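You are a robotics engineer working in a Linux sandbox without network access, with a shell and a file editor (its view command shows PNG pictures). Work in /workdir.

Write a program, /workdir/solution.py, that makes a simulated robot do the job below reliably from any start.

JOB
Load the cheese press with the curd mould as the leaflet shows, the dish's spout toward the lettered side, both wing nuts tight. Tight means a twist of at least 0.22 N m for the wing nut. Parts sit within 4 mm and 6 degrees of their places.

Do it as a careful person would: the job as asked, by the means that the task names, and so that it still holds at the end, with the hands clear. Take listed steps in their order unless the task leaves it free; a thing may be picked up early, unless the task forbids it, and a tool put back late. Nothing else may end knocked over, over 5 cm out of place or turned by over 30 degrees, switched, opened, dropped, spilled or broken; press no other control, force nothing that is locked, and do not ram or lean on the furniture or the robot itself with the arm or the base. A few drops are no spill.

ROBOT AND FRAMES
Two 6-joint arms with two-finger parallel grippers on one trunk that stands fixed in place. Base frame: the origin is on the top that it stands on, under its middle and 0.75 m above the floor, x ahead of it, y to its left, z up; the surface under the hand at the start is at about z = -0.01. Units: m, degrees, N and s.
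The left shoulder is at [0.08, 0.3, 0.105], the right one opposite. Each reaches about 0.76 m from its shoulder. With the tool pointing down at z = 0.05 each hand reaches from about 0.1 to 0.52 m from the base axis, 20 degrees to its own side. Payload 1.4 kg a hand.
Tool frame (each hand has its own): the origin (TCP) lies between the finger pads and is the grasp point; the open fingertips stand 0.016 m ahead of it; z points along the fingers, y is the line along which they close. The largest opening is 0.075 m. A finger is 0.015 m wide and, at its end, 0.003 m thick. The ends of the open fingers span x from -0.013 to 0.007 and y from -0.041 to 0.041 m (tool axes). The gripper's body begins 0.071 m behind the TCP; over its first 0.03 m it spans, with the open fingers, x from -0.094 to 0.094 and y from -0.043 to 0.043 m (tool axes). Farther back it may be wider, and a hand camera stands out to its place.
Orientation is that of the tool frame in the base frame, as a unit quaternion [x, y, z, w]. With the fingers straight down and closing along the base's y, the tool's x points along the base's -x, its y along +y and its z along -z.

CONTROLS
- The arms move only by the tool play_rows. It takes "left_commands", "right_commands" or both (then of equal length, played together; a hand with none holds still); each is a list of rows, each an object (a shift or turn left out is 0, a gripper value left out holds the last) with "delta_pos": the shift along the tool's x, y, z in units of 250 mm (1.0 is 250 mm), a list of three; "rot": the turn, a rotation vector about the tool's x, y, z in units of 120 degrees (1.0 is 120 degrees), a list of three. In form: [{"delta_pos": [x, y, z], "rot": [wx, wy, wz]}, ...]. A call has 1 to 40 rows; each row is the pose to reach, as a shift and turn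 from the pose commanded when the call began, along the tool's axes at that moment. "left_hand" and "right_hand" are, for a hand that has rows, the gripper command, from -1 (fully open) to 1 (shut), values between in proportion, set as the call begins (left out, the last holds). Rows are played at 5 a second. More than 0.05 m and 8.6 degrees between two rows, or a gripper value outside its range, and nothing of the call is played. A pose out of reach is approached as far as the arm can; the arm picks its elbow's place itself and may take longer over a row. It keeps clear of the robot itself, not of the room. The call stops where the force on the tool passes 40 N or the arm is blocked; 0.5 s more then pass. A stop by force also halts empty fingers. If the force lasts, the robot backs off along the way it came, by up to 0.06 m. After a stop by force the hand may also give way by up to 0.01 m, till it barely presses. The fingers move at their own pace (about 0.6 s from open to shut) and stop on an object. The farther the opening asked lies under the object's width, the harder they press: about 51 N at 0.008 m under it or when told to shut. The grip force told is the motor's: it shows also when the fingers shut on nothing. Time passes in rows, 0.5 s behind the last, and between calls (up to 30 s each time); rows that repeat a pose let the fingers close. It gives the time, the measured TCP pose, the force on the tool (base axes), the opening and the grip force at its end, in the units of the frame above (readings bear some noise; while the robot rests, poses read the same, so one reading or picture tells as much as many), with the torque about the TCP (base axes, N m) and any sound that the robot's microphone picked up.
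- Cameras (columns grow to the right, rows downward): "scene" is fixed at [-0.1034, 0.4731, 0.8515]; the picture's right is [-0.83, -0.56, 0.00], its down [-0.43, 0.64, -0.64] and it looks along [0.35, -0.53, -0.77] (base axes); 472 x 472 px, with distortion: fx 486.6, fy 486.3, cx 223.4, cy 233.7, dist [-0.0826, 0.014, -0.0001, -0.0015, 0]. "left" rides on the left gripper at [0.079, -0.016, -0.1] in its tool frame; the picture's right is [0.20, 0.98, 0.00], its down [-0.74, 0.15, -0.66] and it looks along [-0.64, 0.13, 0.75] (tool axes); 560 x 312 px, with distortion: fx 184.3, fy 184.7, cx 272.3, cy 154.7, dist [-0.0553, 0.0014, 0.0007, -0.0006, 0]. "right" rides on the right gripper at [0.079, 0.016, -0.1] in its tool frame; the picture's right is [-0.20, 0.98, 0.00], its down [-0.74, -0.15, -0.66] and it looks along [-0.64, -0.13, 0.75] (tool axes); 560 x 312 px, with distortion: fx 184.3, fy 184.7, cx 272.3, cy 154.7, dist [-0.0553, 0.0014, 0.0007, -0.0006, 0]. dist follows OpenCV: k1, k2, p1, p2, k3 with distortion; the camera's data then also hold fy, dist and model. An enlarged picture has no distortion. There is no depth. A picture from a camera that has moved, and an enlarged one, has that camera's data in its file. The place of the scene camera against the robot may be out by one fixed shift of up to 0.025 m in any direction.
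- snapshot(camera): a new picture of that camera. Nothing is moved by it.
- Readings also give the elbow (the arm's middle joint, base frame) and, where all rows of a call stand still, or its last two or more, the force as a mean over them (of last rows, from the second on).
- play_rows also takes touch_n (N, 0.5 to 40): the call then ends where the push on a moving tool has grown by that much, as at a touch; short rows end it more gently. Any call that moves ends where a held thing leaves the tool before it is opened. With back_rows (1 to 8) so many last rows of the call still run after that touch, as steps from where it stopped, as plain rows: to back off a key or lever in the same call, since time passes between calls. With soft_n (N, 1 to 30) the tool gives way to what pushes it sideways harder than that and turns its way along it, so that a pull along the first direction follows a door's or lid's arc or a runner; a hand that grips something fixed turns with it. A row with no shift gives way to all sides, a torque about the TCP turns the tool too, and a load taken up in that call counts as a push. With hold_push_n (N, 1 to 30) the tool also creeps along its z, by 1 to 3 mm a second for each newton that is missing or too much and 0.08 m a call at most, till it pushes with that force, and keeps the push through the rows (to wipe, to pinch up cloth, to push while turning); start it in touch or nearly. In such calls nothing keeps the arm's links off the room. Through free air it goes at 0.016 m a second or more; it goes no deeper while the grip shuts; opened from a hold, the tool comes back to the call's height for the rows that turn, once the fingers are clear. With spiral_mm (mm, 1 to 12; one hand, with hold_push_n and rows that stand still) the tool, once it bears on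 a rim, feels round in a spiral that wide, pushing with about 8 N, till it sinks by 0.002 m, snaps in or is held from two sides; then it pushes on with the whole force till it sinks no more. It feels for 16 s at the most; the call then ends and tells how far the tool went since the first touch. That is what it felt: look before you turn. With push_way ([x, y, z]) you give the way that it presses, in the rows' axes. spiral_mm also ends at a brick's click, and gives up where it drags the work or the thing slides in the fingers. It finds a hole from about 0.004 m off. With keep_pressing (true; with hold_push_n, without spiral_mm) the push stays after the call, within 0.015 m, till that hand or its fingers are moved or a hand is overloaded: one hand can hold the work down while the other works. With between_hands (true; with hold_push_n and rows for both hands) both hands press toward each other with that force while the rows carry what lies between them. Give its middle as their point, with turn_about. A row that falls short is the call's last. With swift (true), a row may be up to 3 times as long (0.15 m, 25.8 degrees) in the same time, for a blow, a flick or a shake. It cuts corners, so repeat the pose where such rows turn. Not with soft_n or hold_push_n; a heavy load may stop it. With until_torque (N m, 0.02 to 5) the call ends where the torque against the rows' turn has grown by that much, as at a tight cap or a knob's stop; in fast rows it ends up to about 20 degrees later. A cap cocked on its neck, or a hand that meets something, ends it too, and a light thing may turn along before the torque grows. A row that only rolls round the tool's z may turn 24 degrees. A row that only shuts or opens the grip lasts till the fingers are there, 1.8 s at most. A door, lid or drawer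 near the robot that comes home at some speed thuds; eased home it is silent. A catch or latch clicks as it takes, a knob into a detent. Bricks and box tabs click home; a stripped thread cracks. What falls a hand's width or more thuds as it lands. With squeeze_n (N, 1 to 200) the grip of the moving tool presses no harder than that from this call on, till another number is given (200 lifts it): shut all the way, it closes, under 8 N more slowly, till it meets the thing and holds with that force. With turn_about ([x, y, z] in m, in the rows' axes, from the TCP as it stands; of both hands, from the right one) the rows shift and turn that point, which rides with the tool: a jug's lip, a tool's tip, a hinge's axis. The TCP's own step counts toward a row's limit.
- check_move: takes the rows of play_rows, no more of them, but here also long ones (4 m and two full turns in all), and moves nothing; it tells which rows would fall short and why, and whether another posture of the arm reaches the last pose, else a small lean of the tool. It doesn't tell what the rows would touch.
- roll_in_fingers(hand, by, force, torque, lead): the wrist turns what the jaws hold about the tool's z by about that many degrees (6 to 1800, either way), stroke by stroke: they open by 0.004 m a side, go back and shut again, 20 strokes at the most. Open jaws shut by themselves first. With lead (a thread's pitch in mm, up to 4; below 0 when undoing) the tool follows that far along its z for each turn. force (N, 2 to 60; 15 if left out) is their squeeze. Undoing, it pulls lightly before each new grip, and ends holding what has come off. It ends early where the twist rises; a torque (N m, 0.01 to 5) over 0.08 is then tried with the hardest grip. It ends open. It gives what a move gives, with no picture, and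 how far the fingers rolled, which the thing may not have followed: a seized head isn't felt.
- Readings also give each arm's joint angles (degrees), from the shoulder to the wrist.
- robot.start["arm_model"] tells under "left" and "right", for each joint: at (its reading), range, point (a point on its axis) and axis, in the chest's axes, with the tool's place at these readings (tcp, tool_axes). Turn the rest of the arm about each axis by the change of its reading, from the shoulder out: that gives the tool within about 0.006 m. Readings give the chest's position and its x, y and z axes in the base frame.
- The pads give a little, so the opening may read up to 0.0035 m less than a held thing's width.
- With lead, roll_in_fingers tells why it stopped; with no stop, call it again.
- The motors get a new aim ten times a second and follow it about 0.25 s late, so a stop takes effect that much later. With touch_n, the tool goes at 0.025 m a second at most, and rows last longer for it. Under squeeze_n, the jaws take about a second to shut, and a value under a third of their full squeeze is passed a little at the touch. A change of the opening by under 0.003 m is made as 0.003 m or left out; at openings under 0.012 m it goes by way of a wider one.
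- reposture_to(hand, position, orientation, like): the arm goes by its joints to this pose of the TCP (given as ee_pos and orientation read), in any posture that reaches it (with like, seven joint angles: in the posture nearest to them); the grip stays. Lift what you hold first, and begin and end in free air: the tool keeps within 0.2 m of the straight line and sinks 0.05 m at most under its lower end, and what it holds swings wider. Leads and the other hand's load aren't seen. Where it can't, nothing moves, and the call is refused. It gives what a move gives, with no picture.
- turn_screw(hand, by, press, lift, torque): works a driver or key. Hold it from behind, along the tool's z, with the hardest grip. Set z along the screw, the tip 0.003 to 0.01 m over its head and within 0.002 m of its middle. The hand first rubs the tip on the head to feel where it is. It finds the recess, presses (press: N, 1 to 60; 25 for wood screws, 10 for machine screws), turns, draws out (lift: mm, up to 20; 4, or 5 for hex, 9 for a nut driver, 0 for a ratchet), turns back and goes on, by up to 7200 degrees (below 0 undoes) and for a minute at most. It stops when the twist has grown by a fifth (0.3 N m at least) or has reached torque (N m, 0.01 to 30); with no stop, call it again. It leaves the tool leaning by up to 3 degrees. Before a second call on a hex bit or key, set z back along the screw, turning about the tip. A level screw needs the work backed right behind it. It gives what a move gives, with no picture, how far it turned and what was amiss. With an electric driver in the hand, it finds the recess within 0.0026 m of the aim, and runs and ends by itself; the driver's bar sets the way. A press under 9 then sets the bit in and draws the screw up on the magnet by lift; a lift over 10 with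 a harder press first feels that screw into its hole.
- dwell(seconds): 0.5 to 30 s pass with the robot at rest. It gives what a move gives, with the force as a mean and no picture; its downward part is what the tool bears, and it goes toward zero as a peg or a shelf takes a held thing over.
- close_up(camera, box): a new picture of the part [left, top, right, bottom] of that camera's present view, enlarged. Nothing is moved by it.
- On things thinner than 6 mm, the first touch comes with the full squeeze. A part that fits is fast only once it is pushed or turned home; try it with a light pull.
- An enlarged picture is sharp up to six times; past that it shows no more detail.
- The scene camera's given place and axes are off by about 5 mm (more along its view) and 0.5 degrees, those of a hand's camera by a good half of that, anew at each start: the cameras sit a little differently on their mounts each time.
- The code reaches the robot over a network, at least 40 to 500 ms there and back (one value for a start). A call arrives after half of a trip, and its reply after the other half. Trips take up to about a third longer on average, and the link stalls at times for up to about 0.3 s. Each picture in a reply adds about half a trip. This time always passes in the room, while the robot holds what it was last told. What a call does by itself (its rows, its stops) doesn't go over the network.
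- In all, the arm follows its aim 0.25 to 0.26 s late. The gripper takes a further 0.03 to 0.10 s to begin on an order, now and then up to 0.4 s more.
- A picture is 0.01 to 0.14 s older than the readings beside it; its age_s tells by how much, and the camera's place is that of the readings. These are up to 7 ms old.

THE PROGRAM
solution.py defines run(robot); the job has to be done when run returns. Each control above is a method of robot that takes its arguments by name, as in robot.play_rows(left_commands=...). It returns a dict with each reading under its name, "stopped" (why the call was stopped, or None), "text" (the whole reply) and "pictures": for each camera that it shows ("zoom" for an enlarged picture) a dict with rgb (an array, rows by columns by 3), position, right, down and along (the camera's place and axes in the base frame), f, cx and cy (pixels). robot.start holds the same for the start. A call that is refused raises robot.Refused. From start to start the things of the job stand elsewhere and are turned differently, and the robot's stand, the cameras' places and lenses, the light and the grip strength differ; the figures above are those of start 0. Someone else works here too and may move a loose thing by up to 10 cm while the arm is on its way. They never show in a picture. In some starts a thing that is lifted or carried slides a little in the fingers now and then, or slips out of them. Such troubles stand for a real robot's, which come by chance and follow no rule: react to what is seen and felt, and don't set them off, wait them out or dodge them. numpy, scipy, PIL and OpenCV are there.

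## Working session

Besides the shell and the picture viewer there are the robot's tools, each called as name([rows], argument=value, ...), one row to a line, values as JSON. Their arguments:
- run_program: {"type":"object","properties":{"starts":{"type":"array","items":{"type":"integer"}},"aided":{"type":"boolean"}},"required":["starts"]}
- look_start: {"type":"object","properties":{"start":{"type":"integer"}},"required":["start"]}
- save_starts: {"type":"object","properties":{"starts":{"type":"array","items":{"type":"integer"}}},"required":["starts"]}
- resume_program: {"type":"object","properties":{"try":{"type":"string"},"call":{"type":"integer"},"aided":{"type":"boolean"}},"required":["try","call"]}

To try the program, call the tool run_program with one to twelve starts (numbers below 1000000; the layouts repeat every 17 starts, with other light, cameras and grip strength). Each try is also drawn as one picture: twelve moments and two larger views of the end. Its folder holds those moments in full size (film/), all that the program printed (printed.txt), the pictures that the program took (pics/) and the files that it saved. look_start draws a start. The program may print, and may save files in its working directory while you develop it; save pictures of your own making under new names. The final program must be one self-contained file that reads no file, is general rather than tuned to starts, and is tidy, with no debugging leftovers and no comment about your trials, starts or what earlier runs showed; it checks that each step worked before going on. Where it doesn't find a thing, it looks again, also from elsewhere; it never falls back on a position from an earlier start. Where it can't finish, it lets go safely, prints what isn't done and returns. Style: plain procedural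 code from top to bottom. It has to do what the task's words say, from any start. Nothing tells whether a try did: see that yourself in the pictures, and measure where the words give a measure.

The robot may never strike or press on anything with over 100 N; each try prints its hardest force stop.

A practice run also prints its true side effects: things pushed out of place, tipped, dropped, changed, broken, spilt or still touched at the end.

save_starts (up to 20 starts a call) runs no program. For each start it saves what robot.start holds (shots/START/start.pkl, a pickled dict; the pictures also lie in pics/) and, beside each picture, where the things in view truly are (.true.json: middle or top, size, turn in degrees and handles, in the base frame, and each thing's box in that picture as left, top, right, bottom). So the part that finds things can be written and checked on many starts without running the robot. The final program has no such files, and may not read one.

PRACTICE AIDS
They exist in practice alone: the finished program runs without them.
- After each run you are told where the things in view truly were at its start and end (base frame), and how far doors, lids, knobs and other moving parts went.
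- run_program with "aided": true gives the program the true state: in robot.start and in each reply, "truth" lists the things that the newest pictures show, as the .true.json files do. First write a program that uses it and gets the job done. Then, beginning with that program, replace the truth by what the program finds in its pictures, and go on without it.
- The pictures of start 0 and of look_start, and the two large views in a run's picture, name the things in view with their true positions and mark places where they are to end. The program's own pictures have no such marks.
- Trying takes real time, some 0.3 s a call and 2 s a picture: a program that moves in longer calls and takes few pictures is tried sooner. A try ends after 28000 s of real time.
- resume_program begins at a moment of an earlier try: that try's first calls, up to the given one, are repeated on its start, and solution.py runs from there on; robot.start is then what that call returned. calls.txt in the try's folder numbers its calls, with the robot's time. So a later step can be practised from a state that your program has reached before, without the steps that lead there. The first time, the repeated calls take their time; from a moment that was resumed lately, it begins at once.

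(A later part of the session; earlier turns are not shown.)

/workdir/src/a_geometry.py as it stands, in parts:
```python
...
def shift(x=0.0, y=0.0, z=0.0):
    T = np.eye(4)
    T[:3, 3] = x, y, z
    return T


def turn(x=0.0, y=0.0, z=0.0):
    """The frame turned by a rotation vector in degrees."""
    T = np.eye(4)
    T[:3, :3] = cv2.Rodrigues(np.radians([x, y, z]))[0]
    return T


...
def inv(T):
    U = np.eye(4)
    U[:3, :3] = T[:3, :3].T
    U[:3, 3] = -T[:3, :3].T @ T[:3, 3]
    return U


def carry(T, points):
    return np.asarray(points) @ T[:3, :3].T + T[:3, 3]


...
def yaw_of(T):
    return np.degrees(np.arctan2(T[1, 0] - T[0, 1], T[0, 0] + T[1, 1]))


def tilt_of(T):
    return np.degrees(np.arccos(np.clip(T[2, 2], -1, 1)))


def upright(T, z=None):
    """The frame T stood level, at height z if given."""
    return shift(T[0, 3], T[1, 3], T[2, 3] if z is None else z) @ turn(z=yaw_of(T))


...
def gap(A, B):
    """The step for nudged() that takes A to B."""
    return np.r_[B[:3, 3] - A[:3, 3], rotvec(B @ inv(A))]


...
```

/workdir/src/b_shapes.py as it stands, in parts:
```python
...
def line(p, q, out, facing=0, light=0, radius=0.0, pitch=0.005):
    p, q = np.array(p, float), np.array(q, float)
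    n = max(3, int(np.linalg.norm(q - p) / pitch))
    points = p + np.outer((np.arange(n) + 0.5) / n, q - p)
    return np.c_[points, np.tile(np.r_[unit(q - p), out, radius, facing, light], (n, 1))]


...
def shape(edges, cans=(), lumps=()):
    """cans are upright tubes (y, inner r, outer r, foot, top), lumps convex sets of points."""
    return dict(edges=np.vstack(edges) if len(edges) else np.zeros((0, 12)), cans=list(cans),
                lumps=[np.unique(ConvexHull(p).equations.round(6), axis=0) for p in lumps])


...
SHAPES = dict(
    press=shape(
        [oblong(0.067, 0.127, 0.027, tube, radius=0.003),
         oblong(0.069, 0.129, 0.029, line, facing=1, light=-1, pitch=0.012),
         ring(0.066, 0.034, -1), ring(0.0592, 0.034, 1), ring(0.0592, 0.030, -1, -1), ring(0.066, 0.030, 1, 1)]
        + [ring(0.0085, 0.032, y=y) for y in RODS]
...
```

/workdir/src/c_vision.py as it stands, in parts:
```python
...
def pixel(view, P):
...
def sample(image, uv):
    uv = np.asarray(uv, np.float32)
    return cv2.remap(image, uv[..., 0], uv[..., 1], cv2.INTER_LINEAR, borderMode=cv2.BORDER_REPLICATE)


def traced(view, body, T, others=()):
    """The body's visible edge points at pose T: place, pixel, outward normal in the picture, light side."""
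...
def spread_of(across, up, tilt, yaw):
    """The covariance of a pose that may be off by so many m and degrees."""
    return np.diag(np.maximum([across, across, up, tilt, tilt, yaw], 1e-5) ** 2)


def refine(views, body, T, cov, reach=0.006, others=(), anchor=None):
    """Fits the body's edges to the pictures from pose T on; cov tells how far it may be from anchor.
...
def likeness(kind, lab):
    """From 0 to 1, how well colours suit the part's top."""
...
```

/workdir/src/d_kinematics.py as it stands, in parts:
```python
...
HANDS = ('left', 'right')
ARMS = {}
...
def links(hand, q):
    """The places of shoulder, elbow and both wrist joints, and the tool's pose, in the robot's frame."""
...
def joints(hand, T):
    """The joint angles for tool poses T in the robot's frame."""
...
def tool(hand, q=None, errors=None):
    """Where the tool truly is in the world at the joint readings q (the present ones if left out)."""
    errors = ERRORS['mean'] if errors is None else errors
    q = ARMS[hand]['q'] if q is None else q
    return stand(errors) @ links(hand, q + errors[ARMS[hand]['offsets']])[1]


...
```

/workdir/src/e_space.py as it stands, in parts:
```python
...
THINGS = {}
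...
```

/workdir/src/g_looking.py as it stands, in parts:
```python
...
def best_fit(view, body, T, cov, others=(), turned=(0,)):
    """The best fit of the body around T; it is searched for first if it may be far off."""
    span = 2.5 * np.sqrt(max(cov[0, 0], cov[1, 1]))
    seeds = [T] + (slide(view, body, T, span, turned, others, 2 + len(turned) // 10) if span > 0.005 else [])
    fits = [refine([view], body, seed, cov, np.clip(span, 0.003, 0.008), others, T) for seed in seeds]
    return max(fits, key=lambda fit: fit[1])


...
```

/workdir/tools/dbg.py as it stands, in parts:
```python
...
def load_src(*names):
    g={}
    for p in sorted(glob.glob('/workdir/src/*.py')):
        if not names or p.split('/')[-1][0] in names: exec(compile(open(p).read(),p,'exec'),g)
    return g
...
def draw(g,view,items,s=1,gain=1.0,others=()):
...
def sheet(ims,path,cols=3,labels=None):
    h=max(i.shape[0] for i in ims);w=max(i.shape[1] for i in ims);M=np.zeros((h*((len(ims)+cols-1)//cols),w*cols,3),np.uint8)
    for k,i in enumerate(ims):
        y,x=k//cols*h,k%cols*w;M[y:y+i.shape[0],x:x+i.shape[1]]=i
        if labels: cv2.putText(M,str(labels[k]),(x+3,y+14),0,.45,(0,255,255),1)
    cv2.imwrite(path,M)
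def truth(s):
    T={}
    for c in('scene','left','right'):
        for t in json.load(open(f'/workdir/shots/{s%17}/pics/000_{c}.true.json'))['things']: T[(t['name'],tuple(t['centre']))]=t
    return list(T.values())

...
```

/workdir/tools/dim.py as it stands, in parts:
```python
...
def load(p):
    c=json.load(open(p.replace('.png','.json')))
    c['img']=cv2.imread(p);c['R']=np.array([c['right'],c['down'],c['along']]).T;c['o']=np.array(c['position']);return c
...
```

run_program(starts=[9,10,11,12,13,14,15,16], aided=true)

```text
start 9: the program ran to its end; ended at 243 s after 83 calls; force stops 0; side effects: none; picture: runs/011_start9/film.png
truly, at the start (base frame, m): whey dish middle [0.268, 0.385, 0.007], turned -104.0 degrees; curd mould middle [0.404, 0.231, 0.037], turned -8.0 degrees; follower plate middle [0.158, 0.162, 0.011], turned -61.0 degrees; pressure block middle [0.452, -0.141, 0.022], turned -19.0 degrees; press bar middle [0.398, -0.293, 0.006], turned -138.0 degrees; wing nut middle [0.32, -0.112, 0.008], turned 109.0 degrees; wing nut middle [0.137, -0.003, 0.008], turned 156.0 degrees; cheese press leaflet middle [0.602, 0.217, 0.129], turned -76.0 degrees
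truly, at the end (base frame, m): whey dish middle [0.268, 0.385, 0.007], turned -104.0 degrees; curd mould middle [0.404, 0.231, 0.037], turned -8.0 degrees; follower plate middle [0.158, 0.162, 0.011], turned -61.0 degrees; pressure block middle [0.452, -0.141, 0.022], turned -19.0 degrees; press bar middle [0.398, -0.293, 0.006], turned -138.0 degrees; wing nut middle [0.32, -0.112, 0.008], turned 109.0 degrees; wing nut middle [0.137, -0.003, 0.008], turned 156.0 degrees

start 10: the program ran to its end; ended at 232 s after 80 calls; force stops 0; side effects: none; picture: runs/011_start10/film.png
truly, at the start (base frame, m): whey dish middle [0.211, 0.182, 0.003], turned 31.0 degrees; curd mould middle [0.435, 0.044, 0.033], turned 29.0 degrees; follower plate middle [0.094, -0.158, 0.007], turned -70.0 degrees; pressure block middle [0.201, -0.037, 0.018], turned -2.0 degrees; press bar middle [0.329, -0.345, 0.002], turned -83.0 degrees; wing nut middle [0.158, -0.314, 0.005], turned 110.0 degrees; wing nut middle [0.479, -0.12, 0.005], turned 137.0 degrees; cheese press leaflet middle [0.661, -0.038, 0.126], turned -98.0 degrees
truly, at the end (base frame, m): whey dish middle [0.211, 0.182, 0.003], turned 31.0 degrees; curd mould middle [0.435, 0.044, 0.033], turned 29.0 degrees; follower plate middle [0.094, -0.158, 0.007], turned -70.0 degrees; pressure block middle [0.201, -0.037, 0.018], turned -2.0 degrees; press bar middle [0.329, -0.345, 0.002], turned -83.0 degrees; wing nut middle [0.158, -0.314, 0.005], turned 110.0 degrees; wing nut middle [0.479, -0.12, 0.005], turned 137.0 degrees

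start 11: the program ran to its end; ended at 227 s after 80 calls; force stops 0; side effects: none; picture: runs/011_start11/film.png
truly, at the start (base frame, m): whey dish middle [0.296, 0.28, 0.0], turned -126.0 degrees; curd mould middle [0.151, 0.051, 0.03], turned 113.0 degrees; follower plate middle [0.13, -0.117, 0.004], turned -88.0 degrees; pressure block middle [0.332, -0.166, 0.015], turned 48.0 degrees; press bar middle [0.465, -0.113, -0.001], turned 62.0 degrees; wing nut middle [0.208, -0.378, 0.002], turned -30.0 degrees; wing nut middle [0.265, -0.231, 0.002], turned 80.0 degrees; cheese press leaflet middle [0.662, 0.064, 0.123], turned -92.0 degrees
truly, at the end (base frame, m): whey dish middle [0.296, 0.28, 0.0], turned -126.0 degrees; curd mould middle [0.151, 0.051, 0.03], turned 113.0 degrees; follower plate middle [0.13, -0.117, 0.004], turned -88.0 degrees; pressure block middle [0.332, -0.166, 0.015], turned 48.0 degrees; press bar middle [0.465, -0.113, -0.001], turned 62.0 degrees; wing nut middle [0.208, -0.378, 0.002], turned -30.0 degrees; wing nut middle [0.265, -0.231, 0.002], turned 80.0 degrees

start 12: the program ran to its end; ended at 218 s after 80 calls; force stops 0; side effects: none; picture: runs/011_start12/film.png
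truly, at the start (base frame, m): whey dish middle [0.257, 0.326, 0.005], turned -132.0 degrees; curd mould middle [0.432, 0.342, 0.035], turned -54.0 degrees; follower plate middle [0.221, -0.193, 0.009], turned 62.0 degrees; pressure block middle [0.469, -0.024, 0.02], turned -56.0 degrees; press bar middle [0.263, -0.34, 0.004], turned 14.0 degrees; wing nut middle [0.383, -0.253, 0.006], turned 179.0 degrees; cheese press leaflet middle [0.641, 0.103, 0.127], turned -94.0 degrees
truly, at the end (base frame, m): whey dish middle [0.257, 0.326, 0.005], turned -132.0 degrees; curd mould middle [0.432, 0.342, 0.035], turned -54.0 degrees; follower plate middle [0.221, -0.193, 0.009], turned 62.0 degrees; pressure block middle [0.469, -0.024, 0.02], turned -56.0 degrees; press bar middle [0.263, -0.34, 0.004], turned 14.0 degrees; wing nut middle [0.055, 0.079, 0.006], turned -120.0 degrees; wing nut middle [0.383, -0.253, 0.006], turned 179.0 degrees

start 13: the program ran to its end; ended at 219 s after 79 calls; force stops 0; side effects: none; picture: runs/011_start13/film.png
truly, at the start (base frame, m): whey dish middle [0.331, 0.332, 0.003], turned -107.0 degrees; curd mould middle [0.161, 0.111, 0.033], turned -86.0 degrees; follower plate middle [0.465, 0.102, 0.007], turned 107.0 degrees; pressure block middle [0.43, -0.315, 0.018], turned -12.0 degrees; press bar middle [0.421, -0.119, 0.002], turned 95.0 degrees; wing nut middle [0.064, -0.147, 0.005], turned -165.0 degrees; wing nut middle [0.321, -0.222, 0.005], turned 47.0 degrees; cheese press leaflet middle [0.659, 0.11, 0.126], turned -89.0 degrees
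truly, at the end (base frame, m): whey dish middle [0.331, 0.332, 0.003], turned -107.0 degrees; curd mould middle [0.161, 0.111, 0.033], turned -86.0 degrees; follower plate middle [0.465, 0.102, 0.007], turned 107.0 degrees; pressure block middle [0.43, -0.315, 0.018], turned -12.0 degrees; press bar middle [0.421, -0.119, 0.002], turned 95.0 degrees; wing nut middle [0.064, -0.147, 0.005], turned -165.0 degrees; wing nut middle [0.321, -0.222, 0.005], turned 47.0 degrees

start 14: the program ran to its end; ended at 229 s after 82 calls; force stops 0; side effects: none; picture: runs/011_start14/film.png
truly, at the start (base frame, m): whey dish middle [0.407, 0.375, 0.005], turned 44.0 degrees; curd mould middle [0.403, 0.202, 0.035], turned 90.0 degrees; follower plate middle [0.416, -0.012, 0.009], turned 60.0 degrees; pressure block middle [0.032, -0.123, 0.02], turned 11.0 degrees; press bar middle [0.255, -0.346, 0.004], turned -4.0 degrees; wing nut middle [0.193, -0.18, 0.007], turned -123.0 degrees; wing nut middle [0.392, -0.185, 0.007], turned 37.0 degrees; cheese press leaflet middle [0.624, -0.076, 0.128], turned -87.0 degrees
truly, at the end (base frame, m): whey dish middle [0.407, 0.375, 0.005], turned 44.0 degrees; curd mould middle [0.403, 0.202, 0.035], turned 90.0 degrees; follower plate middle [0.416, -0.012, 0.009], turned 60.0 degrees; pressure block middle [0.032, -0.123, 0.02], turned 11.0 degrees; press bar middle [0.255, -0.346, 0.004], turned -4.0 degrees; wing nut middle [0.193, -0.18, 0.007], turned -123.0 degrees; wing nut middle [0.392, -0.185, 0.007], turned 37.0 degrees

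start 15: the program ran to its end; ended at 227 s after 81 calls; force stops 0; side effects: none; picture: runs/011_start15/film.png
truly, at the start (base frame, m): whey dish middle [0.283, 0.343, 0.004], turned -28.0 degrees; curd mould middle [0.448, 0.205, 0.034], turned -88.0 degrees; follower plate middle [0.473, -0.035, 0.008], turned -94.0 degrees; pressure block middle [0.174, -0.14, 0.019], turned -104.0 degrees; press bar middle [0.479, -0.296, 0.003], turned 93.0 degrees; wing nut middle [0.46, 0.102, 0.005], turned -112.0 degrees; wing nut middle [0.269, -0.125, 0.005], turned 44.0 degrees; cheese press leaflet middle [0.692, 0.096, 0.127], turned -90.0 degrees
truly, at the end (base frame, m): whey dish middle [0.283, 0.343, 0.004], turned -28.0 degrees; curd mould middle [0.448, 0.205, 0.034], turned -88.0 degrees; follower plate middle [0.473, -0.035, 0.008], turned -94.0 degrees; pressure block middle [0.174, -0.14, 0.019], turned -104.0 degrees; press bar middle [0.479, -0.296, 0.003], turned 93.0 degrees; wing nut middle [0.46, 0.102, 0.005], turned -112.0 degrees; wing nut middle [0.269, -0.125, 0.005], turned 44.0 degrees

start 16: the program ran to its end; ended at 232 s after 82 calls; force stops 0; side effects: none; picture: runs/011_start16/film.png
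truly, at the start (base frame, m): whey dish middle [0.235, 0.25, 0.007], turned 158.0 degrees; curd mould middle [0.464, 0.056, 0.037], turned 36.0 degrees; follower plate middle [0.442, -0.161, 0.011], turned 12.0 degrees; pressure block middle [0.135, 0.031, 0.022], turned 27.0 degrees; press bar middle [0.249, -0.243, 0.006], turned 167.0 degrees; wing nut middle [0.211, -0.008, 0.009], turned -73.0 degrees; cheese press leaflet middle [0.662, 0.053, 0.13], turned -87.0 degrees
truly, at the end (base frame, m): whey dish middle [0.235, 0.25, 0.007], turned 158.0 degrees; curd mould middle [0.464, 0.056, 0.037], turned 36.0 degrees; follower plate middle [0.442, -0.161, 0.011], turned 12.0 degrees; pressure block middle [0.135, 0.031, 0.022], turned 27.0 degrees; press bar middle [0.249, -0.243, 0.006], turned 167.0 degrees; wing nut middle [0.261, -0.151, 0.009], turned 7.0 degrees; wing nut middle [0.211, -0.008, 0.009], turned -73.0 degrees
```

```bash
cd /workdir; grep -h -E "settle|down" runs/010_start[0-5]/log.txt | cut -c10-120 | sed 's/  */ /g' | paste - - ; grep -l -E "Trace|False" runs/01[01]_*/log.txt
```

```text
settle [2.9, 1.2, 1.3, 1.6] [0.9, 0.3, 0.2, 0.4] [ 0.26 -0.25 0.19 -0.32 -0.14 -0.03]	 down 0 [-0.6 -0.4 0.9 -0.4 -0.1 -0.1]
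settle [2.1, 1.0, 1.9, 0.7] [0.4, 0.3, 0.4, 0.1] [-0.06 0.09 -0.01 0.01 0.05 -0.1 ]	 down 1 [-1.5 -1.1 -0.7 0.1 0.1 -0.1]
settle [1.3, 1.2, 0.7, 0.7] [0.7, 0.3, 0.2, 0.1] [-0.05 0.06 -0.11 -0.08 -0.01 -0.34]	 down 0 [-0.4 -1.3 -1.9 -0.3 0. 0.1]
settle [2.9, 1.5, 0.7, 0.6] [0.5, 0.2, 0.1, 0.3] [-0.02 -0.22 -0.24 0.11 -0.03 0.09]	 down 1 [-0.4 0.6 0. 0.1 0.1 0.3]
settle [2.7, 2.0, 1.4, 1.5] [0.3, 0.3, 0.4, 0.4] [ 0.13 -0.31 -0.19 0.09 -0.01 0.04]	 down 0 [0.2 0.1 1.1 0. 0.1 0.1]
settle [1.6, 1.8, 1.3, 0.7] [0.4, 0.4, 0.2, 0.1] [-0.04 -0.11 -0.18 -0.08 0.01 -0.02]	 down 1 [ 2.3 -1.5 -0.8 -0. -0.4 -0.1]
settle [2.5, 1.8, 0.9, 0.4] [0.7, 0.3, 0.2, 0.2] [-0.06 -0.1 -0.38 0.19 0.3 0.27]	 down 0 [-0. -0.1 2.8 -0.3 -0.3 0.1]
settle [2.1, 1.9, 1.3, 0.5] [0.3, 0.3, 0.2, 0.1] [ 0.13 -0.25 -0.1 -0.11 0.32 0.08]	 down 1 [ 1. -0.9 0.7 -0.4 -0.2 0.1]
settle [0.7, 1.6, 2.0, 1.2] [0.1, 0.4, 0.3, 0.2] [ 0.11 -0.48 -0.31 0.02 -0.02 0.01]	 down 0 [ 0.3 0.6 1.4 0.1 -0.1 -0. ]
settle [2.4, 1.1, 1.5, 1.1] [0.4, 0.2, 0.1, 0.1] [ 0.07 -0.14 -0.1 -0.32 0.15 0.22]	 down 1 [-0.1 1.2 1. 0.1 -0. -0.1]
settle [0.9, 0.9, 0.5, 0.6] [0.5, 0.3, 0.1, 0.3] [ 0.16 -0.24 0.19 -0.14 -0.05 0.08]	 down 0 [-0.7 0.2 0.3 0.2 -0.1 -0.1]
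settle [2.3, 0.9, 2.0, 0.6] [0.2, 0.4, 0.4, 0.1] [ 0.32 -0.33 0.1 -0.03 0.36 0.23]	 down 1 [ 0.5 0.5 0.3 0.2 -0.3 0.5]
settle [0.8, 0.8, 1.1, 0.9] [0.2, 0.2, 0.1, 0.1] [ 0.1 -0.42 0.12 -0. -0.08 -0.09]	 down 0 [-0. 0. 1.1 -0.1 -0.3 0.2]
settle [1.6, 1.0, 1.0, 0.4] [0.4, 0.3, 0.1, 0.2] [ 0.04 -0.32 -0.05 -0.04 0.09 -0.01]	 down 1 [ 0.8 -0. 0.6 -0. -0.3 0.1]
settle [1.9, 1.4, 1.0, 0.6] [0.3, 0.5, 0.3, 0.1] [-0.21 0.01 -0.04 0.06 -0.17 -0.13]	 down 0 [ 0.2 0. 1. -0. -0.1 -0.2]
settle [2.1, 2.3, 1.5, 1.0] [0.5, 0.3, 0.3, 0.2] [ 0.03 -0.11 -0.35 0.05 -0.08 0.22]	 down 1 [ 0.2 0.4 1.7 0.2 -0.7 0.2]
```

```bash
cd /workdir && cat >> tools/dbg.py <<'E'

def views(path):
    V=pickle.load(open(path if path.endswith('pkl') else path+'/views.pkl','rb'))
    for d in V:
        v=d['view'];v['rgb']=d.pop('rgb').astype(np.float32)/255
        v['lab']=cv2.GaussianBlur(cv2.cvtColor(v['rgb'],cv2.COLOR_RGB2LAB),(0,0),0.9)
    return V
def restore(g,d):
    g['THINGS'].clear();g['THINGS'].update(d['things']);g['ERRORS'].update(d['errors']);g['ARMS'].update(d['arms'])
KIND={'whey dish':'dish','curd mould':'mould','follower plate':'follower','pressure block':'block','press bar':'bar','wing nut':'nut','cheese press leaflet':'leaflet'}
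EXTRA={12:[dict(name='wing nut',centre=[.055,.079,.006],yaw=-120)],16:[dict(name='wing nut',centre=[.261,-.151,.009],yaw=7)]}
def true_poses(g,s):
    out=[]
    for t in truth(s)+EXTRA.get(s%17,[]):
        k=KIND[t['name']];T=g['shift'](*t['centre'][:2])@g['turn'](z=t['yaw']-(90 if k in('dish','bar') else 0))
        if k=='dish': T=T@g['shift'](-.015)
        out.append((k,T))
    return out
def mm(g): return (np.asarray(g)*[1e3,1e3,1e3,1,1,1][:len(g)]).round(1)
def survey_run(s): return '/workdir/runs/%s_start%d'%('010' if s<9 else '011',s)
E
cat > tools/ev_scene.py <<'E'
import sys;sys.path.insert(0,'/workdir/tools')
from dbg import *
g=load_src();globals().update(g)
from multiprocessing import Pool
def one(s):
    V=views(survey_run(s));TP=true_poses(g,s);out=[]
    for d in V:
        k=d['tag']
        if k not in SHAPES or k=='press': continue
        turned=dict(dish=range(0,360,10),nut=range(0,180,15),bar=(-3,0,3)).get(k,(0,))
        T,sh,info=best_fit(d['view'],SHAPES[k],upright(d['T'],0),spread_of(.005,.003,.3,dict(dish=1e3,nut=1e3,bar=4).get(k,.01)),[(SHAPES['press'],d['things']['press'])],turned)
        P,uv,n,l=traced(d['view'],SHAPES[k],T,[(SHAPES['press'],d['things']['press'])]);n0=len(traced(dict(d['view'],cover=[]),SHAPES[k],T)[0])
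        lab=sample(d['view']['lab'],(uv-3*n)[None])[0] if len(uv) else np.zeros((1,3))
        kk,TT=min(TP,key=lambda t:np.linalg.norm(t[1][:2,3]-T[:2,3]))
        out.append(dict(s=s,k=k,score=d['score'],share=sh,vis=len(P)/max(n0,1),col=likeness(k,lab).mean(),lab=np.median(lab,0),near=kk,err=gap(TT,T),T=T,im=cv2.resize(draw(g,d['view'],[(k,T)]),(200,200),interpolation=cv2.INTER_AREA)))
    return out
if __name__=='__main__':
    R=sum(Pool(2).map(one,range(17)),[]);pickle.dump(R,open('/tmp/scene.pkl','wb'))
E
export OMP_NUM_THREADS=1 OPENBLAS_NUM_THREADS=1; time python3 tools/ev_scene.py; cat > /tmp/t.py <<'E'
import sys;sys.path.insert(0,'/workdir/tools')
from dbg import *
R=pickle.load(open('/tmp/scene.pkl','rb'))
for k in('dish','mould','follower','block','bar','nut'):
    good=[r for r in R if r['k']==k and r['near']==k and np.linalg.norm(r['err'][:2])<.04];bad=[r for r in R if r['k']==k and not any(r is x for x in good)]
    f=lambda r:'%d:%.2f/%.1f/%.1f'%(r['s'],r['share'],r['col'],r['vis'])
    print(k,'GOOD',len(good),' '.join(f(r) for r in sorted(good,key=lambda r:r['share'])))
    print('   BAD',' '.join(f(r) for r in sorted(bad,key=lambda r:-r['share'])[:9]))
    if k in('dish','bar','nut'): print('   yaw',[int((r['err'][5]+(p:=180 if k=='dish' else 90))%(2*p)-p) for r in sorted(good,key=lambda r:r['share'])])
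E
python3 /tmp/t.py
```

```text
dish GOOD 20 15:0.12/0.5/1.0 16:0.12/0.5/0.9 12:0.15/0.5/1.0 1:0.50/0.8/1.0 0:0.52/0.7/1.0 5:0.54/0.9/1.0 14:0.57/0.6/1.0 6:0.57/0.8/1.0 7:0.58/0.6/0.9 10:0.62/0.7/0.8 9:0.62/0.8/1.0 13:0.64/0.7/0.9 11:0.64/0.6/1.0 4:0.65/0.7/1.0 15:0.66/0.7/1.0 2:0.66/0.7/1.0 8:0.68/0.7/0.9 3:0.69/0.7/1.0 16:0.69/0.8/1.0 12:0.70/0.7/1.0
   BAD 10:0.34/0.5/0.0 2:0.23/0.5/0.1 14:0.14/0.2/0.1 5:0.13/0.9/1.0 8:0.13/0.4/0.4 2:0.11/0.9/1.0 0:0.10/0.7/1.0 3:0.09/0.9/0.6 4:0.09/0.7/1.0
   yaw [18, -145, -3, 17, -98, 0, 12, 0, 0, -159, 8, 96, 8, 0, 0, 0, 0, 0, 0, 0]
mould GOOD 26 6:0.09/0.8/1.0 0:0.09/0.7/0.9 11:0.10/0.7/1.0 13:0.11/0.9/1.0 1:0.11/0.8/1.0 15:0.11/0.9/0.9 10:0.12/0.9/0.9 7:0.15/0.8/1.0 9:0.15/0.9/0.9 5:0.16/0.9/0.9 3:0.68/0.9/1.0 10:0.69/0.9/1.0 5:0.71/0.9/1.0 9:0.71/0.9/1.0 6:0.71/1.0/1.0 16:0.72/0.9/1.0 0:0.72/0.9/1.0 1:0.73/1.0/1.0 7:0.73/1.0/1.0 13:0.74/1.0/1.0 4:0.76/0.9/1.0 2:0.77/0.9/1.0 15:0.78/0.9/1.0 11:0.78/1.0/1.0 14:0.78/1.0/1.0 12:0.80/1.0/1.0
   BAD 8:0.76/0.9/1.0 10:0.43/0.8/0.9 4:0.39/0.7/1.0 0:0.38/0.8/1.0 11:0.38/0.7/1.0 13:0.37/0.8/1.0 1:0.36/0.9/1.0 7:0.36/0.6/0.8 15:0.32/0.7/1.0
follower GOOD 16 5:0.68/1.0/1.0 7:0.71/1.0/0.9 11:0.71/0.9/1.0 13:0.72/1.0/1.0 15:0.73/1.0/1.0 10:0.73/0.9/1.0 0:0.74/1.0/0.9 9:0.74/1.0/1.0 14:0.74/1.0/0.8 2:0.75/1.0/1.0 1:0.75/1.0/0.9 6:0.75/1.0/0.8 4:0.76/1.0/1.0 3:0.76/1.0/1.0 16:0.77/1.0/1.0 8:0.79/1.0/0.3
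   BAD 5:0.48/0.2/0.2 8:0.21/0.0/1.0 2:0.20/0.0/1.0 16:0.19/0.0/1.0 12:0.18/0.0/1.0 14:0.17/0.0/1.0 3:0.16/0.2/1.0 1:0.16/0.0/1.0 13:0.14/0.0/1.0
block GOOD 21 11:0.15/1.0/1.0 3:0.16/1.0/1.0 0:0.17/0.9/1.0 16:0.20/1.0/1.0 9:0.20/1.0/1.0 11:0.61/0.9/1.0 13:0.62/1.0/1.0 15:0.62/1.0/1.0 5:0.62/1.0/1.0 0:0.65/1.0/1.0 3:0.65/1.0/1.0 6:0.67/1.0/1.0 2:0.68/1.0/1.0 12:0.69/1.0/1.0 14:0.70/1.0/0.5 4:0.70/1.0/1.0 16:0.71/1.0/1.0 9:0.72/1.0/1.0 10:0.75/1.0/1.0 1:0.76/1.0/1.0 7:0.76/1.0/0.6
   BAD 7:0.24/1.0/0.6 2:0.23/1.0/1.0 9:0.21/1.0/1.0 8:0.21/0.8/1.0 1:0.20/1.0/1.0 4:0.19/1.0/0.8 6:0.19/1.0/1.0 12:0.19/1.0/1.0 7:0.18/0.9/1.0
bar GOOD 34 6:0.48/0.7/0.6 7:0.49/0.9/1.0 11:0.50/0.8/1.0 11:0.51/0.8/1.0 8:0.52/0.9/1.0 7:0.53/0.9/1.0 13:0.53/0.9/1.0 2:0.53/0.9/1.0 4:0.54/1.0/0.9 15:0.54/1.0/1.0 10:0.54/1.0/1.0 14:0.55/0.9/0.9 10:0.55/1.0/1.0 3:0.55/1.0/1.0 9:0.56/1.0/1.0 0:0.56/0.9/1.0 5:0.56/0.9/1.0 12:0.78/0.9/0.4 11:0.80/0.7/1.0 1:0.81/0.9/1.0 7:0.82/0.8/1.0 6:0.83/0.8/0.5 14:0.83/0.8/1.0 2:0.84/0.7/1.0 15:0.84/0.8/1.0 4:0.84/0.9/0.7 10:0.85/0.9/1.0 8:0.86/0.9/1.0 13:0.86/0.8/1.0 9:0.87/0.9/1.0 3:0.87/0.9/1.0 0:0.87/0.8/1.0 16:0.88/0.9/0.7 5:0.88/0.8/1.0
   BAD 4:0.66/1.0/0.6 16:0.63/1.0/0.8 3:0.57/0.8/1.0 5:0.56/1.0/1.0 9:0.55/1.0/1.0 8:0.55/1.0/1.0 2:0.54/0.9/1.0 0:0.53/0.8/1.0 15:0.53/1.0/1.0
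   yaw [0, 0, 0, 0, 0, 0, 0, 0, 0, 0, 0, 0, 0, 0, 0, 0, 0, 0, 0, 0, 0, 0, 0, 0, 0, 0, 0, 0, 0, 0, 0, 0, 0, 0]
nut GOOD 27 13:0.44/0.6/1.0 6:0.47/0.7/1.0 14:0.51/0.7/1.0 9:0.52/0.8/1.0 1:0.52/0.7/1.0 2:0.52/0.8/1.0 11:0.52/0.6/1.0 2:0.53/0.8/1.0 14:0.53/0.7/1.0 0:0.55/0.6/1.0 3:0.55/0.7/1.0 7:0.56/0.7/1.0 13:0.57/0.7/1.0 3:0.57/0.7/1.0 6:0.57/0.6/1.0 0:0.58/0.7/1.0 8:0.59/0.8/1.0 9:0.59/0.8/1.0 1:0.60/0.8/1.0 15:0.60/0.8/1.0 10:0.60/0.8/1.0 7:0.61/0.7/1.0 12:0.61/0.8/1.0 5:0.62/0.8/1.0 10:0.62/0.9/1.0 15:0.62/0.8/1.0 5:0.66/0.8/1.0
   BAD 10:0.24/0.4/1.0 1:0.23/0.3/1.0 8:0.22/0.4/1.0 10:0.21/0.5/1.0 5:0.20/0.4/1.0 4:0.19/0.5/1.0 5:0.19/0.4/1.0 7:0.19/0.6/1.0 4:0.19/0.8/1.0
   yaw [1, 0, -3, -1, -2, 0, -1, -1, 1, 2, -1, 0, 0, 0, 1, 0, 0, 0, 0, 0, 0, -1, -1, 0, 0, 0, 0]
real	0m36.308s
user	1m4.965s
sys	0m3.155s
```

```bash
cd /workdir && cat > /tmp/t.py <<'E'
import sys;sys.path.insert(0,'/workdir/tools')
from dbg import *
g=load_src();globals().update(g)
R=pickle.load(open('/tmp/scene.pkl','rb'))
ims=[];lab=[]
for s in(4,8,11,12,16,14):
    V=views(survey_run(s));d=[d for d in V if d['tag']=='parked'][0];v=dict(d['view'],T=V[-1]['view']['T'] if 0 else [x for x in V if x['tag']=='letters'][0]['view']['T'])
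    off=np.median([r['err'][:3] for r in R if r['s']==s and r['share']>.6 and r['near']==r['k']],0)*(1,1,0);print(s,mm(off))
    im=draw(g,dict(v,cover=[]),[])
    for k,T in true_poses(g,s):
        if k!='leaflet':cv2.circle(im,tuple(pixel(v,T[:3,3]+off+(0,0,.01)).astype(int)),16,(0,255,0))
    for r in R:
        if r['s']==s and r['k']=='nut': cv2.drawMarker(im,tuple(pixel(v,r['T'][:3,3]).astype(int)),(0,0,255),markerSize=6)
    ims.append(im);lab.append(s)
sheet(ims,'/tmp/p.png',3,lab)
ims=[]
for s in range(17):
    d=[d for d in views(survey_run(s)) if d['tag']=='letters'][0];P=d['things']['press']
    Y,Z=np.meshgrid(np.linspace(.09,-.09,360),np.linspace(.034,-.004,76))
    ims.append((sample(d['view']['rgb'],pixel(d['view'],carry(P,np.dstack([0*Y-.07,Y,Z]))))[...,::-1]*255).astype(np.uint8))
sheet(ims,'/tmp/q.png',4,range(17))
E
python3 /tmp/t.py
```

```text
4 [-9.2  2.6 -0. ]
8 [-24.9  24.7  -0. ]
11 [ 1.   1.4 -0. ]
12 [ 4.3  4.8 -0. ]
16 [14.7  7.1 -0. ]
14 [ 6.4 22.5 -0. ]
```

View /tmp/p.png

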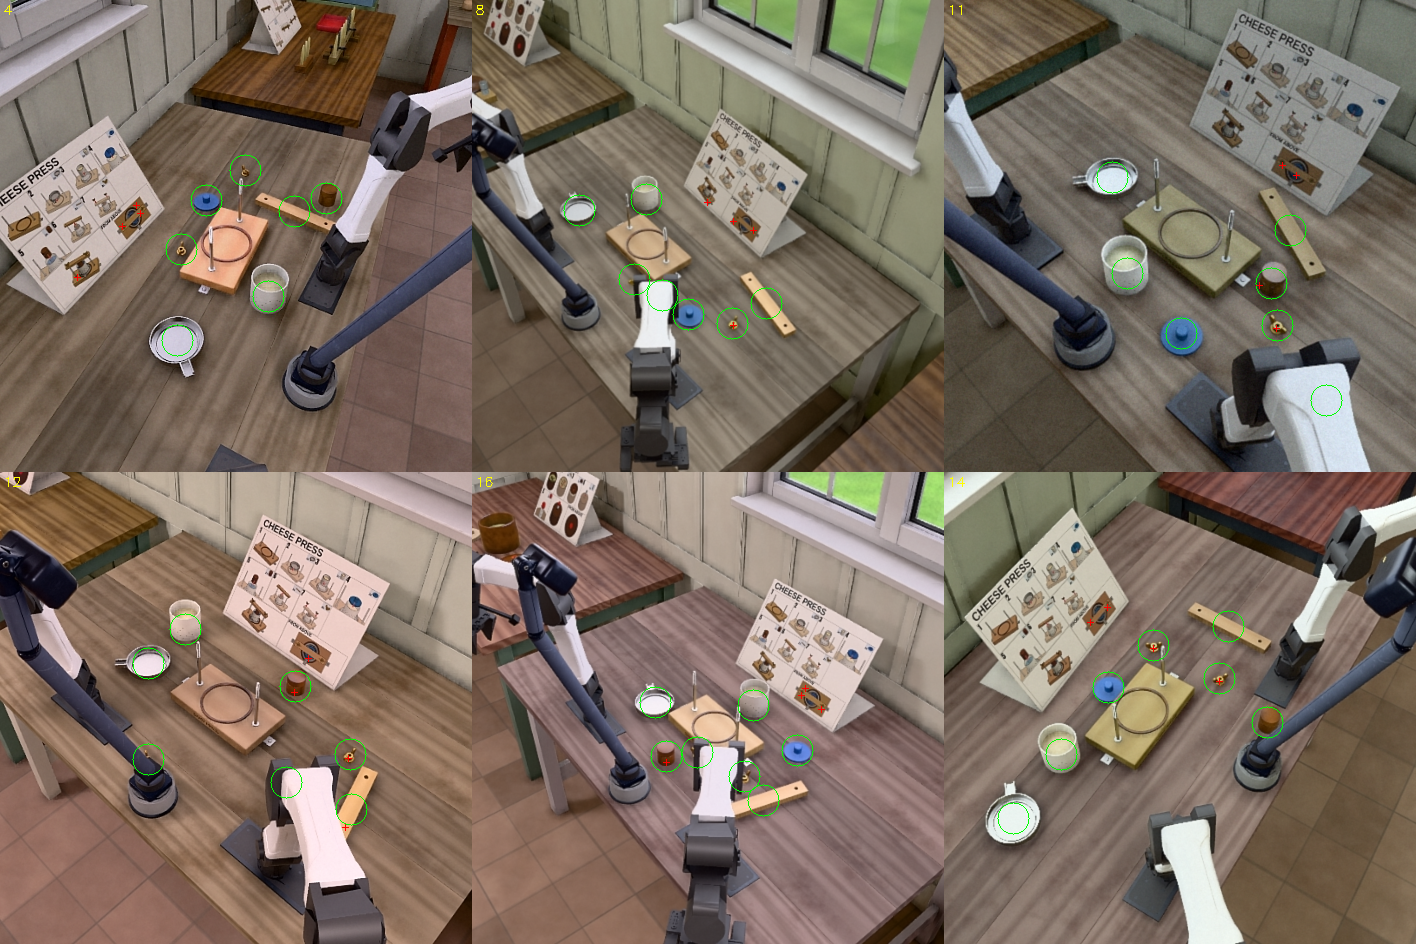

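View /tmp/q.png

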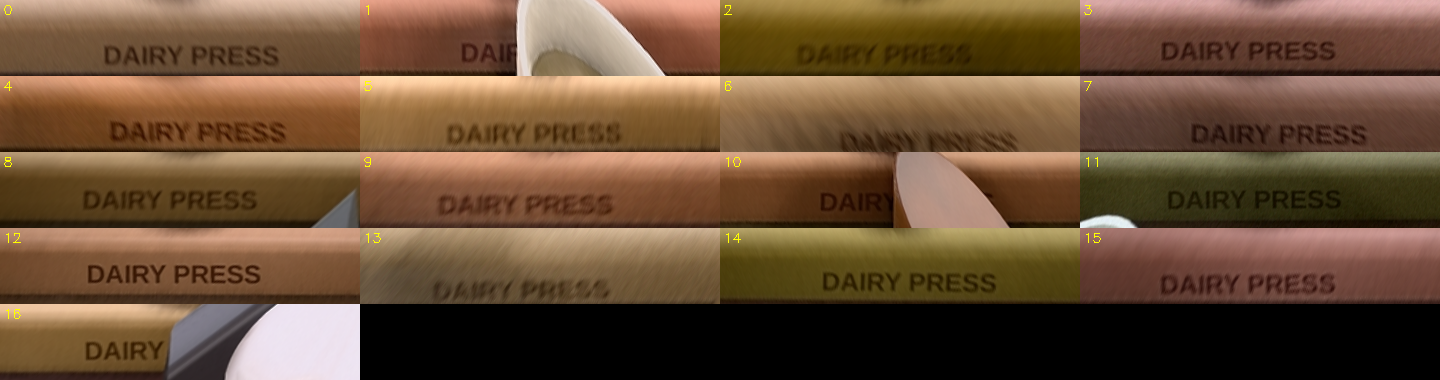

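```bash
cd /workdir && cat > /tmp/t.py <<'E'
import sys;sys.path.insert(0,'/workdir/tools')
from dbg import *
g=load_src();globals().update(g)
from scipy.optimize import minimize
R=pickle.load(open('/tmp/scene.pkl','rb'))
def body(w,L,z0=0.):
    return shape([line((0,s*w,z0),(0,s*w,L),(0,s,0),pitch=.006) for s in(1,-1)]+[line((0,-w,z),(0,w,z),(0,0,s),pitch=.006) for z,s in((z0,-1),(L,1))])
ims=[]
for s in(0,1,2,5,8,11,12,13,14,16):
    V=views(survey_run(s));d=[d for d in V if d['tag']=='parked'][0];v=dict(d['view'],T=[x for x in V if x['tag']=='letters'][0]['view']['T'])
    off=np.median([r['err'][:3] for r in R if r['s']==s and r['share']>.6 and r['near']==r['k']],0)*(1,1,0)
    T=[T for k,T in true_poses(g,s) if k=='leaflet'][0];T=shift(*off)@T@turn(z=90)@shift(-.0965)@turn(y=28)
    b=body(.21,.297)
    F,sh,info=refine([v],b,T,spread_of(.01,.003,3,2),.02)
    P=V[-1]['things']['press']
    print(s,round(sh,2),mm(gap(T,F)),round(tilt_of(F),1),'rel press',mm((inv(P)@F)[:3,3]),round(yaw_of(inv(P)@F)),round(yaw_of(P)))
    if len(ims)<3: ims.append(draw(g,v,[(b,F)]))
sheet(ims,'/tmp/p.png',3)
E
python3 /tmp/t.py
```

```text
0 0.8 [-2.8  3.7 11.7 -0.3  3.2 -0.1] 31.2 rel press [243.  -98.6  11.7] 4 0
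1 0.8 [-2.4  2.7 11.1  0.7  3.7  0.2] 31.7 rel press [223.1  44.2  11.1] -2 -5
2 0.73 [-0.6  0.8  6.9 -0.4  3.5  0.4] 31.5 rel press [208.8  84.7   6.9] 6 6
5 0.77 [-0.2  1.   8.7  0.2  3.5  0.5] 31.5 rel press [228.   85.6   8.7] 8 -7
8 0.77 [-2.   4.5  7.2  0.9  3.7  1.5] 31.8 rel press [264.5 -33.9   7.2] -4 -1
11 0.74 [-6.4 -2.4 13.3 -0.4  2.2 -0.2] 30.2 rel press [257.9  43.5  13.3] -2 0
12 0.76 [-0.6  0.   6.2  0.1  2.8  0.6] 30.8 rel press [250.   61.4   6.2] -2 -1
13 0.77 [-3.6 -3.2 10.9 -0.1  2.1 -0.2] 30.1 rel press [254.1  66.6  10.9] -1 1
14 0.8 [-0.1  0.1  9.1 -0.   3.6 -0.3] 31.6 rel press [226.2 -89.6   9.1] 4 -2
16 0.71 [-0.8  0.9  5.  -0.5  3.   1. ] 31.0 rel press [265.5  11.1   5. ] 2 2
```

View /tmp/p.png

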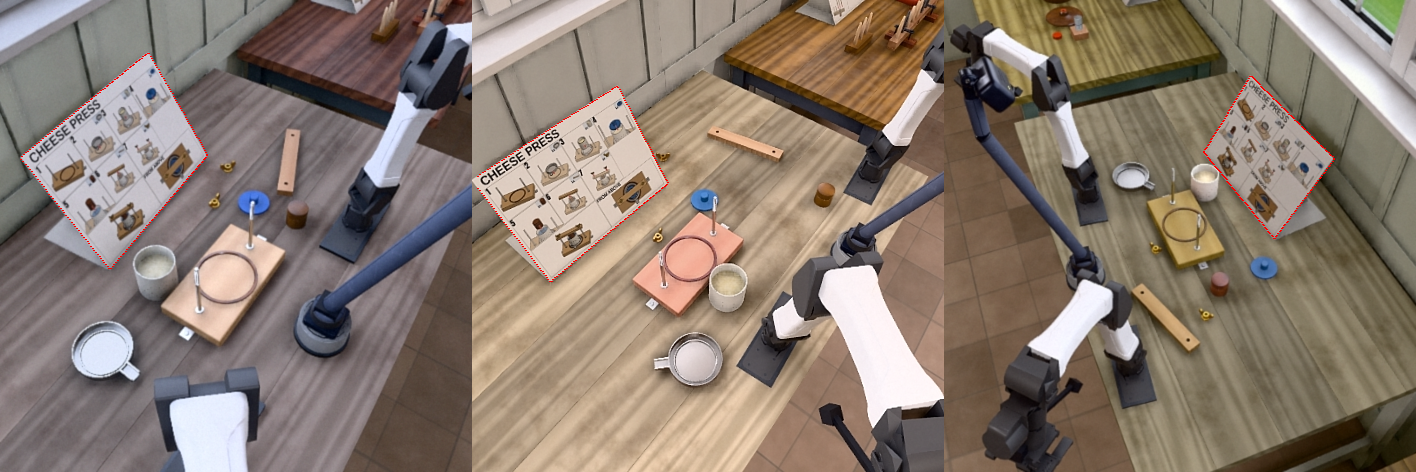

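```bash
cd /workdir && cat > /tmp/t.py <<'E'
import sys;sys.path.insert(0,'/workdir/tools')
from dbg import *
g=load_src();globals().update(g)
from scipy.optimize import least_squares
from multiprocessing import Pool
R=pickle.load(open('/tmp/scene.pkl','rb'))
def one(s):
    V=views(survey_run(s));out=[]
    good=[r for r in R if r['s']==s and r['share']>.6 and r['near']==r['k'] and (r['k']!='bar' or r['share']>.75)]
    def res(x): return np.concatenate([carry(shift(x[0],x[1])@turn(z=x[2]),r['T'][:3,3]-r['err'][:3])[:2]-r['T'][:2,3] for r in good])
    x=least_squares(res,[0,0,0],loss='soft_l1',f_scale=.002).x
    B=shift(x[0],x[1],-truth(s)[0]['foot_top_z'][0])@turn(z=x[2])
    for d in V:
        if d['tag']!='look':continue
        restore(g,d);h=d['view']['camera'];P=THINGS['press']
        F,sh,info=refine([d['view']],SHAPES['press'],P,spread_of(.005,.005,2,2),.004)
        true=inv(B)@P@inv(F)@tool(h);q=ARMS[h]['q']
        out.append((s,h,q,joints(h,true)-q,gap(links(h,q)[1],true),sh,x))
    return out
O=sum(Pool(2).map(one,range(17)),[]);pickle.dump(O,open('/tmp/off.pkl','wb'))
np.set_printoptions(precision=1,suppress=True,linewidth=200,floatmode='fixed',sign=' ')
M=[];W=[]
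for s in range(17):
    for h in HANDS:
        o=[x for x in O if x[:2]==(s,h)]
        if not o: continue
        dq=np.array([x[3] for x in o]);e=np.array([mm(x[4]) for x in o]);M.append(dq.mean(0));W.append(dq-dq.mean(0))
        print(s,h[0],'dq',dq.mean(0),'sd',dq.std(0),'mm',e.mean(0)[:3],'share %.2f'%min(x[5] for x in o),mm(o[0][6][:2]))
np.set_printoptions(precision=2);M=np.array(M);print(M.mean(0),M.std(0));print(np.corrcoef(M.T));print(np.vstack(W).std(0))
E
export OMP_NUM_THREADS=1 OPENBLAS_NUM_THREADS=1;python3 /tmp/t.py
```

```text
0 l dq [ 5.1 -1.4  0.7 -2.4  5.0  1.4] sd [ 1.1  2.4  2.0  1.9  0.5  1.4] mm [-10.6 -10.7   5.6] share 0.64 [ -7.0 -17.2]
0 r dq [-1.8  1.4 -0.8  2.9  0.5  0.4] sd [ 0.5  0.7  0.9  0.7  0.4  0.6] mm [  8.1 -11.1  -4.8] share 0.62 [ -7.0 -17.2]
1 l dq [-2.4 -1.1  0.6  0.1 -1.9  2.3] sd [ 1.1  1.2  1.0  1.0  0.3  1.7] mm [-2.4  5.6  3.7] share 0.63 [ 1.9  8.8]
2 l dq [ 2.0 -0.9  0.2 -0.8 -0.4  0.9] sd [ 0.9  1.7  1.8  1.7  0.2  1.2] mm [-7.7 -9.3  3.2] share 0.57 [-11.0   6.7]
2 r dq [ 0.7 -0.1  0.5 -0.0  1.7 -2.2] sd [ 0.2  0.4  0.2  0.2  0.2  0.4] mm [-3.5  0.1 -2.6] share 0.64 [-11.0   6.7]
3 r dq [-1.3  0.8 -0.4  1.0 -0.3 -0.2] sd [ 1.9  0.7  0.4  0.9  0.3  2.3] mm [-0.3 -6.4 -0.2] share 0.67 [ 31.3   8.8]
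4 r dq [ 1.6 -1.0  0.6 -0.1  0.5  1.2] sd [ 1.4  1.6  0.8  1.0  0.6  1.8] mm [-3.2  5.3  1.6] share 0.64 [-7.5  2.9]
5 l dq [-2.2 -2.5  0.8 -0.5 -2.0 -1.3] sd [ 1.7  1.6  0.7  0.9  0.5  2.3] mm [-3.7  1.2  4.5] share 0.61 [19.6 -7.0]
6 l dq [-1.5 -0.7  1.7  1.9  1.2 -3.6] sd [ 0.3  0.9  1.3  1.2  0.3  0.5] mm [ 9.0 15.4 -3.5] share 0.64 [ -9.8 -11.9]
6 r dq [ 1.8 -0.3  0.3 -1.0  0.6  2.7] sd [ 0.3  1.4  1.3  1.0  0.3  0.4] mm [-2.7  7.0  0.1] share 0.65 [ -9.8 -11.9]
7 l dq [-0.7 -0.1  0.9  2.0  1.4  1.1] sd [ 0.2  0.4  0.8  0.7  0.1  0.3] mm [ 3.9 13.8 -2.6] share 0.60 [ -2.7 -11.1]
7 r dq [ 1.9  0.4 -0.8  0.3  2.1 -2.0] sd [ 0.3  0.6  0.5  0.5  0.3  0.4] mm [-1.3  5.0  2.0] share 0.63 [ -2.7 -11.1]
8 l dq [ 0.4 -0.3  0.2 -0.2 -1.3 -1.3] sd [ 0.8  0.5  0.5  0.6  0.5  0.9] mm [-4.1 -3.8  0.3] share 0.59 [-25.3  22.4]
8 r dq [ 0.1  0.5 -0.8  1.3  1.5 -3.3] sd [ 0.3  0.4  0.6  0.5  0.3  0.2] mm [ 1.8 -2.2  0.1] share 0.62 [-25.3  22.4]
9 l dq [ 1.4 -0.7  0.4 -0.9 -0.2  1.6] sd [ 0.5  1.2  1.2  1.1  0.3  0.6] mm [-4.4 -6.1  1.1] share 0.63 [ 15.0   7.3]
9 r dq [-0.1 -1.0  1.5 -0.3 -0.5 -0.7] sd [ 0.1  0.6  0.5  0.5  0.4  0.1] mm [-2.3 -3.8 -1.4] share 0.64 [ 15.0   7.3]
10 l dq [-0.3  0.1  0.5  0.7  0.7  0.3] sd [ 0.2  0.7  1.2  0.9  0.1  0.3] mm [ 1.7  5.4 -2.2] share 0.60 [ 11.8   6.5]
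10 r dq [-0.0  0.1  0.1  0.3 -0.8 -1.1] sd [ 0.2  0.7  1.0  0.9  0.2  0.3] mm [-2.1  0.4 -1.1] share 0.61 [ 11.8   6.5]
11 l dq [-2.5  3.2 -2.7  5.4  0.4 -0.9] sd [ 0.9  1.3  2.1  1.6  0.4  1.2] mm [ 7.5 17.1 -6.4] share 0.64 [ 0.5  1.0]
11 r dq [-2.1  1.8 -1.1  3.6 -1.0 -4.8] sd [ 0.3  0.6  0.9  0.6  0.1  0.4] mm [  5.7 -12.7  -7.7] share 0.58 [ 0.5  1.0]
12 l dq [-1.1  1.2 -1.1  2.1 -1.3 -0.2] sd [ 0.4  0.6  0.9  0.7  0.2  0.5] mm [ 0.2  4.2 -2.0] share 0.64 [ 3.5  8.6]
12 r dq [ 1.3 -1.6  2.1 -1.8  0.8  2.5] sd [ 0.3  1.2  1.9  1.4  0.2  0.4] mm [-7.0  2.3  0.8] share 0.61 [ 3.5  8.6]
13 l dq [ 0.2  1.1 -0.9  1.0  0.4 -0.1] sd [ 0.4  0.8  1.1  0.9  0.4  0.3] mm [ 0.1 -0.9 -1.4] share 0.62 [  0.2  11.6]
13 r dq [ 0.1 -0.2  0.2  0.8  1.1 -4.5] sd [ 0.1  0.5  1.0  0.8  0.3  0.2] mm [-0.2 -3.9  0.7] share 0.56 [  0.2  11.6]
14 l dq [ 4.6 -3.4  3.1 -4.3  4.0 10.1] sd [ 1.2  2.3  2.2  1.9  0.4  1.5] mm [-13.8 -12.2   5.7] share 0.60 [  7.1  23.8]
14 r dq [ 0.7  0.2  0.0 -0.1  0.8 -0.1] sd [ 0.2  0.4  0.5  0.5  0.1  0.2] mm [-2.1  2.1 -0.9] share 0.56 [  7.1  23.8]
15 l dq [-1.1  3.5 -3.3  4.7  2.1 -1.0] sd [ 1.0  1.5  2.1  1.8  0.4  1.6] mm [ 6.8 10.5 -2.7] share 0.57 [-9.9 10.4]
15 r dq [-0.9 -0.3  1.1  1.3  0.1  2.9] sd [ 0.2  0.5  1.0  0.7  0.1  0.2] mm [  1.6 -10.8  -3.3] share 0.54 [-9.9 10.4]
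16 l dq [ 0.9  2.0 -1.5  1.9  3.6 -2.5] sd [ 0.6  0.4  0.7  0.6  0.2  0.7] mm [ 3.8  2.1 -3.0] share 0.57 [ 14.0   5.8]
16 r dq [ 1.1 -0.7  1.0 -0.5  2.7  4.5] sd [ 0.2  1.0  1.1  0.8  0.2  0.4] mm [-2.7 -1.5  0.9] share 0.62 [ 14.0   5.8]
[ 0.20  0.00  0.10  0.61  0.72  0.06] [ 1.82  1.45  1.29  1.95  1.64  2.87]
[[ 1.00 -0.49  0.41 -0.76  0.66  0.48]
 [-0.49  1.00 -0.92  0.89 -0.04 -0.53]
 [ 0.41 -0.92  1.00 -0.79  0.08  0.53]
 [-0.76  0.89 -0.79  1.00 -0.22 -0.59]
 [ 0.66 -0.04  0.08 -0.22  1.00  0.26]
 [ 0.48 -0.53  0.53 -0.59  0.26  1.00]]
[ 0.77  1.11  1.20  1.05  0.32  1.01]
```

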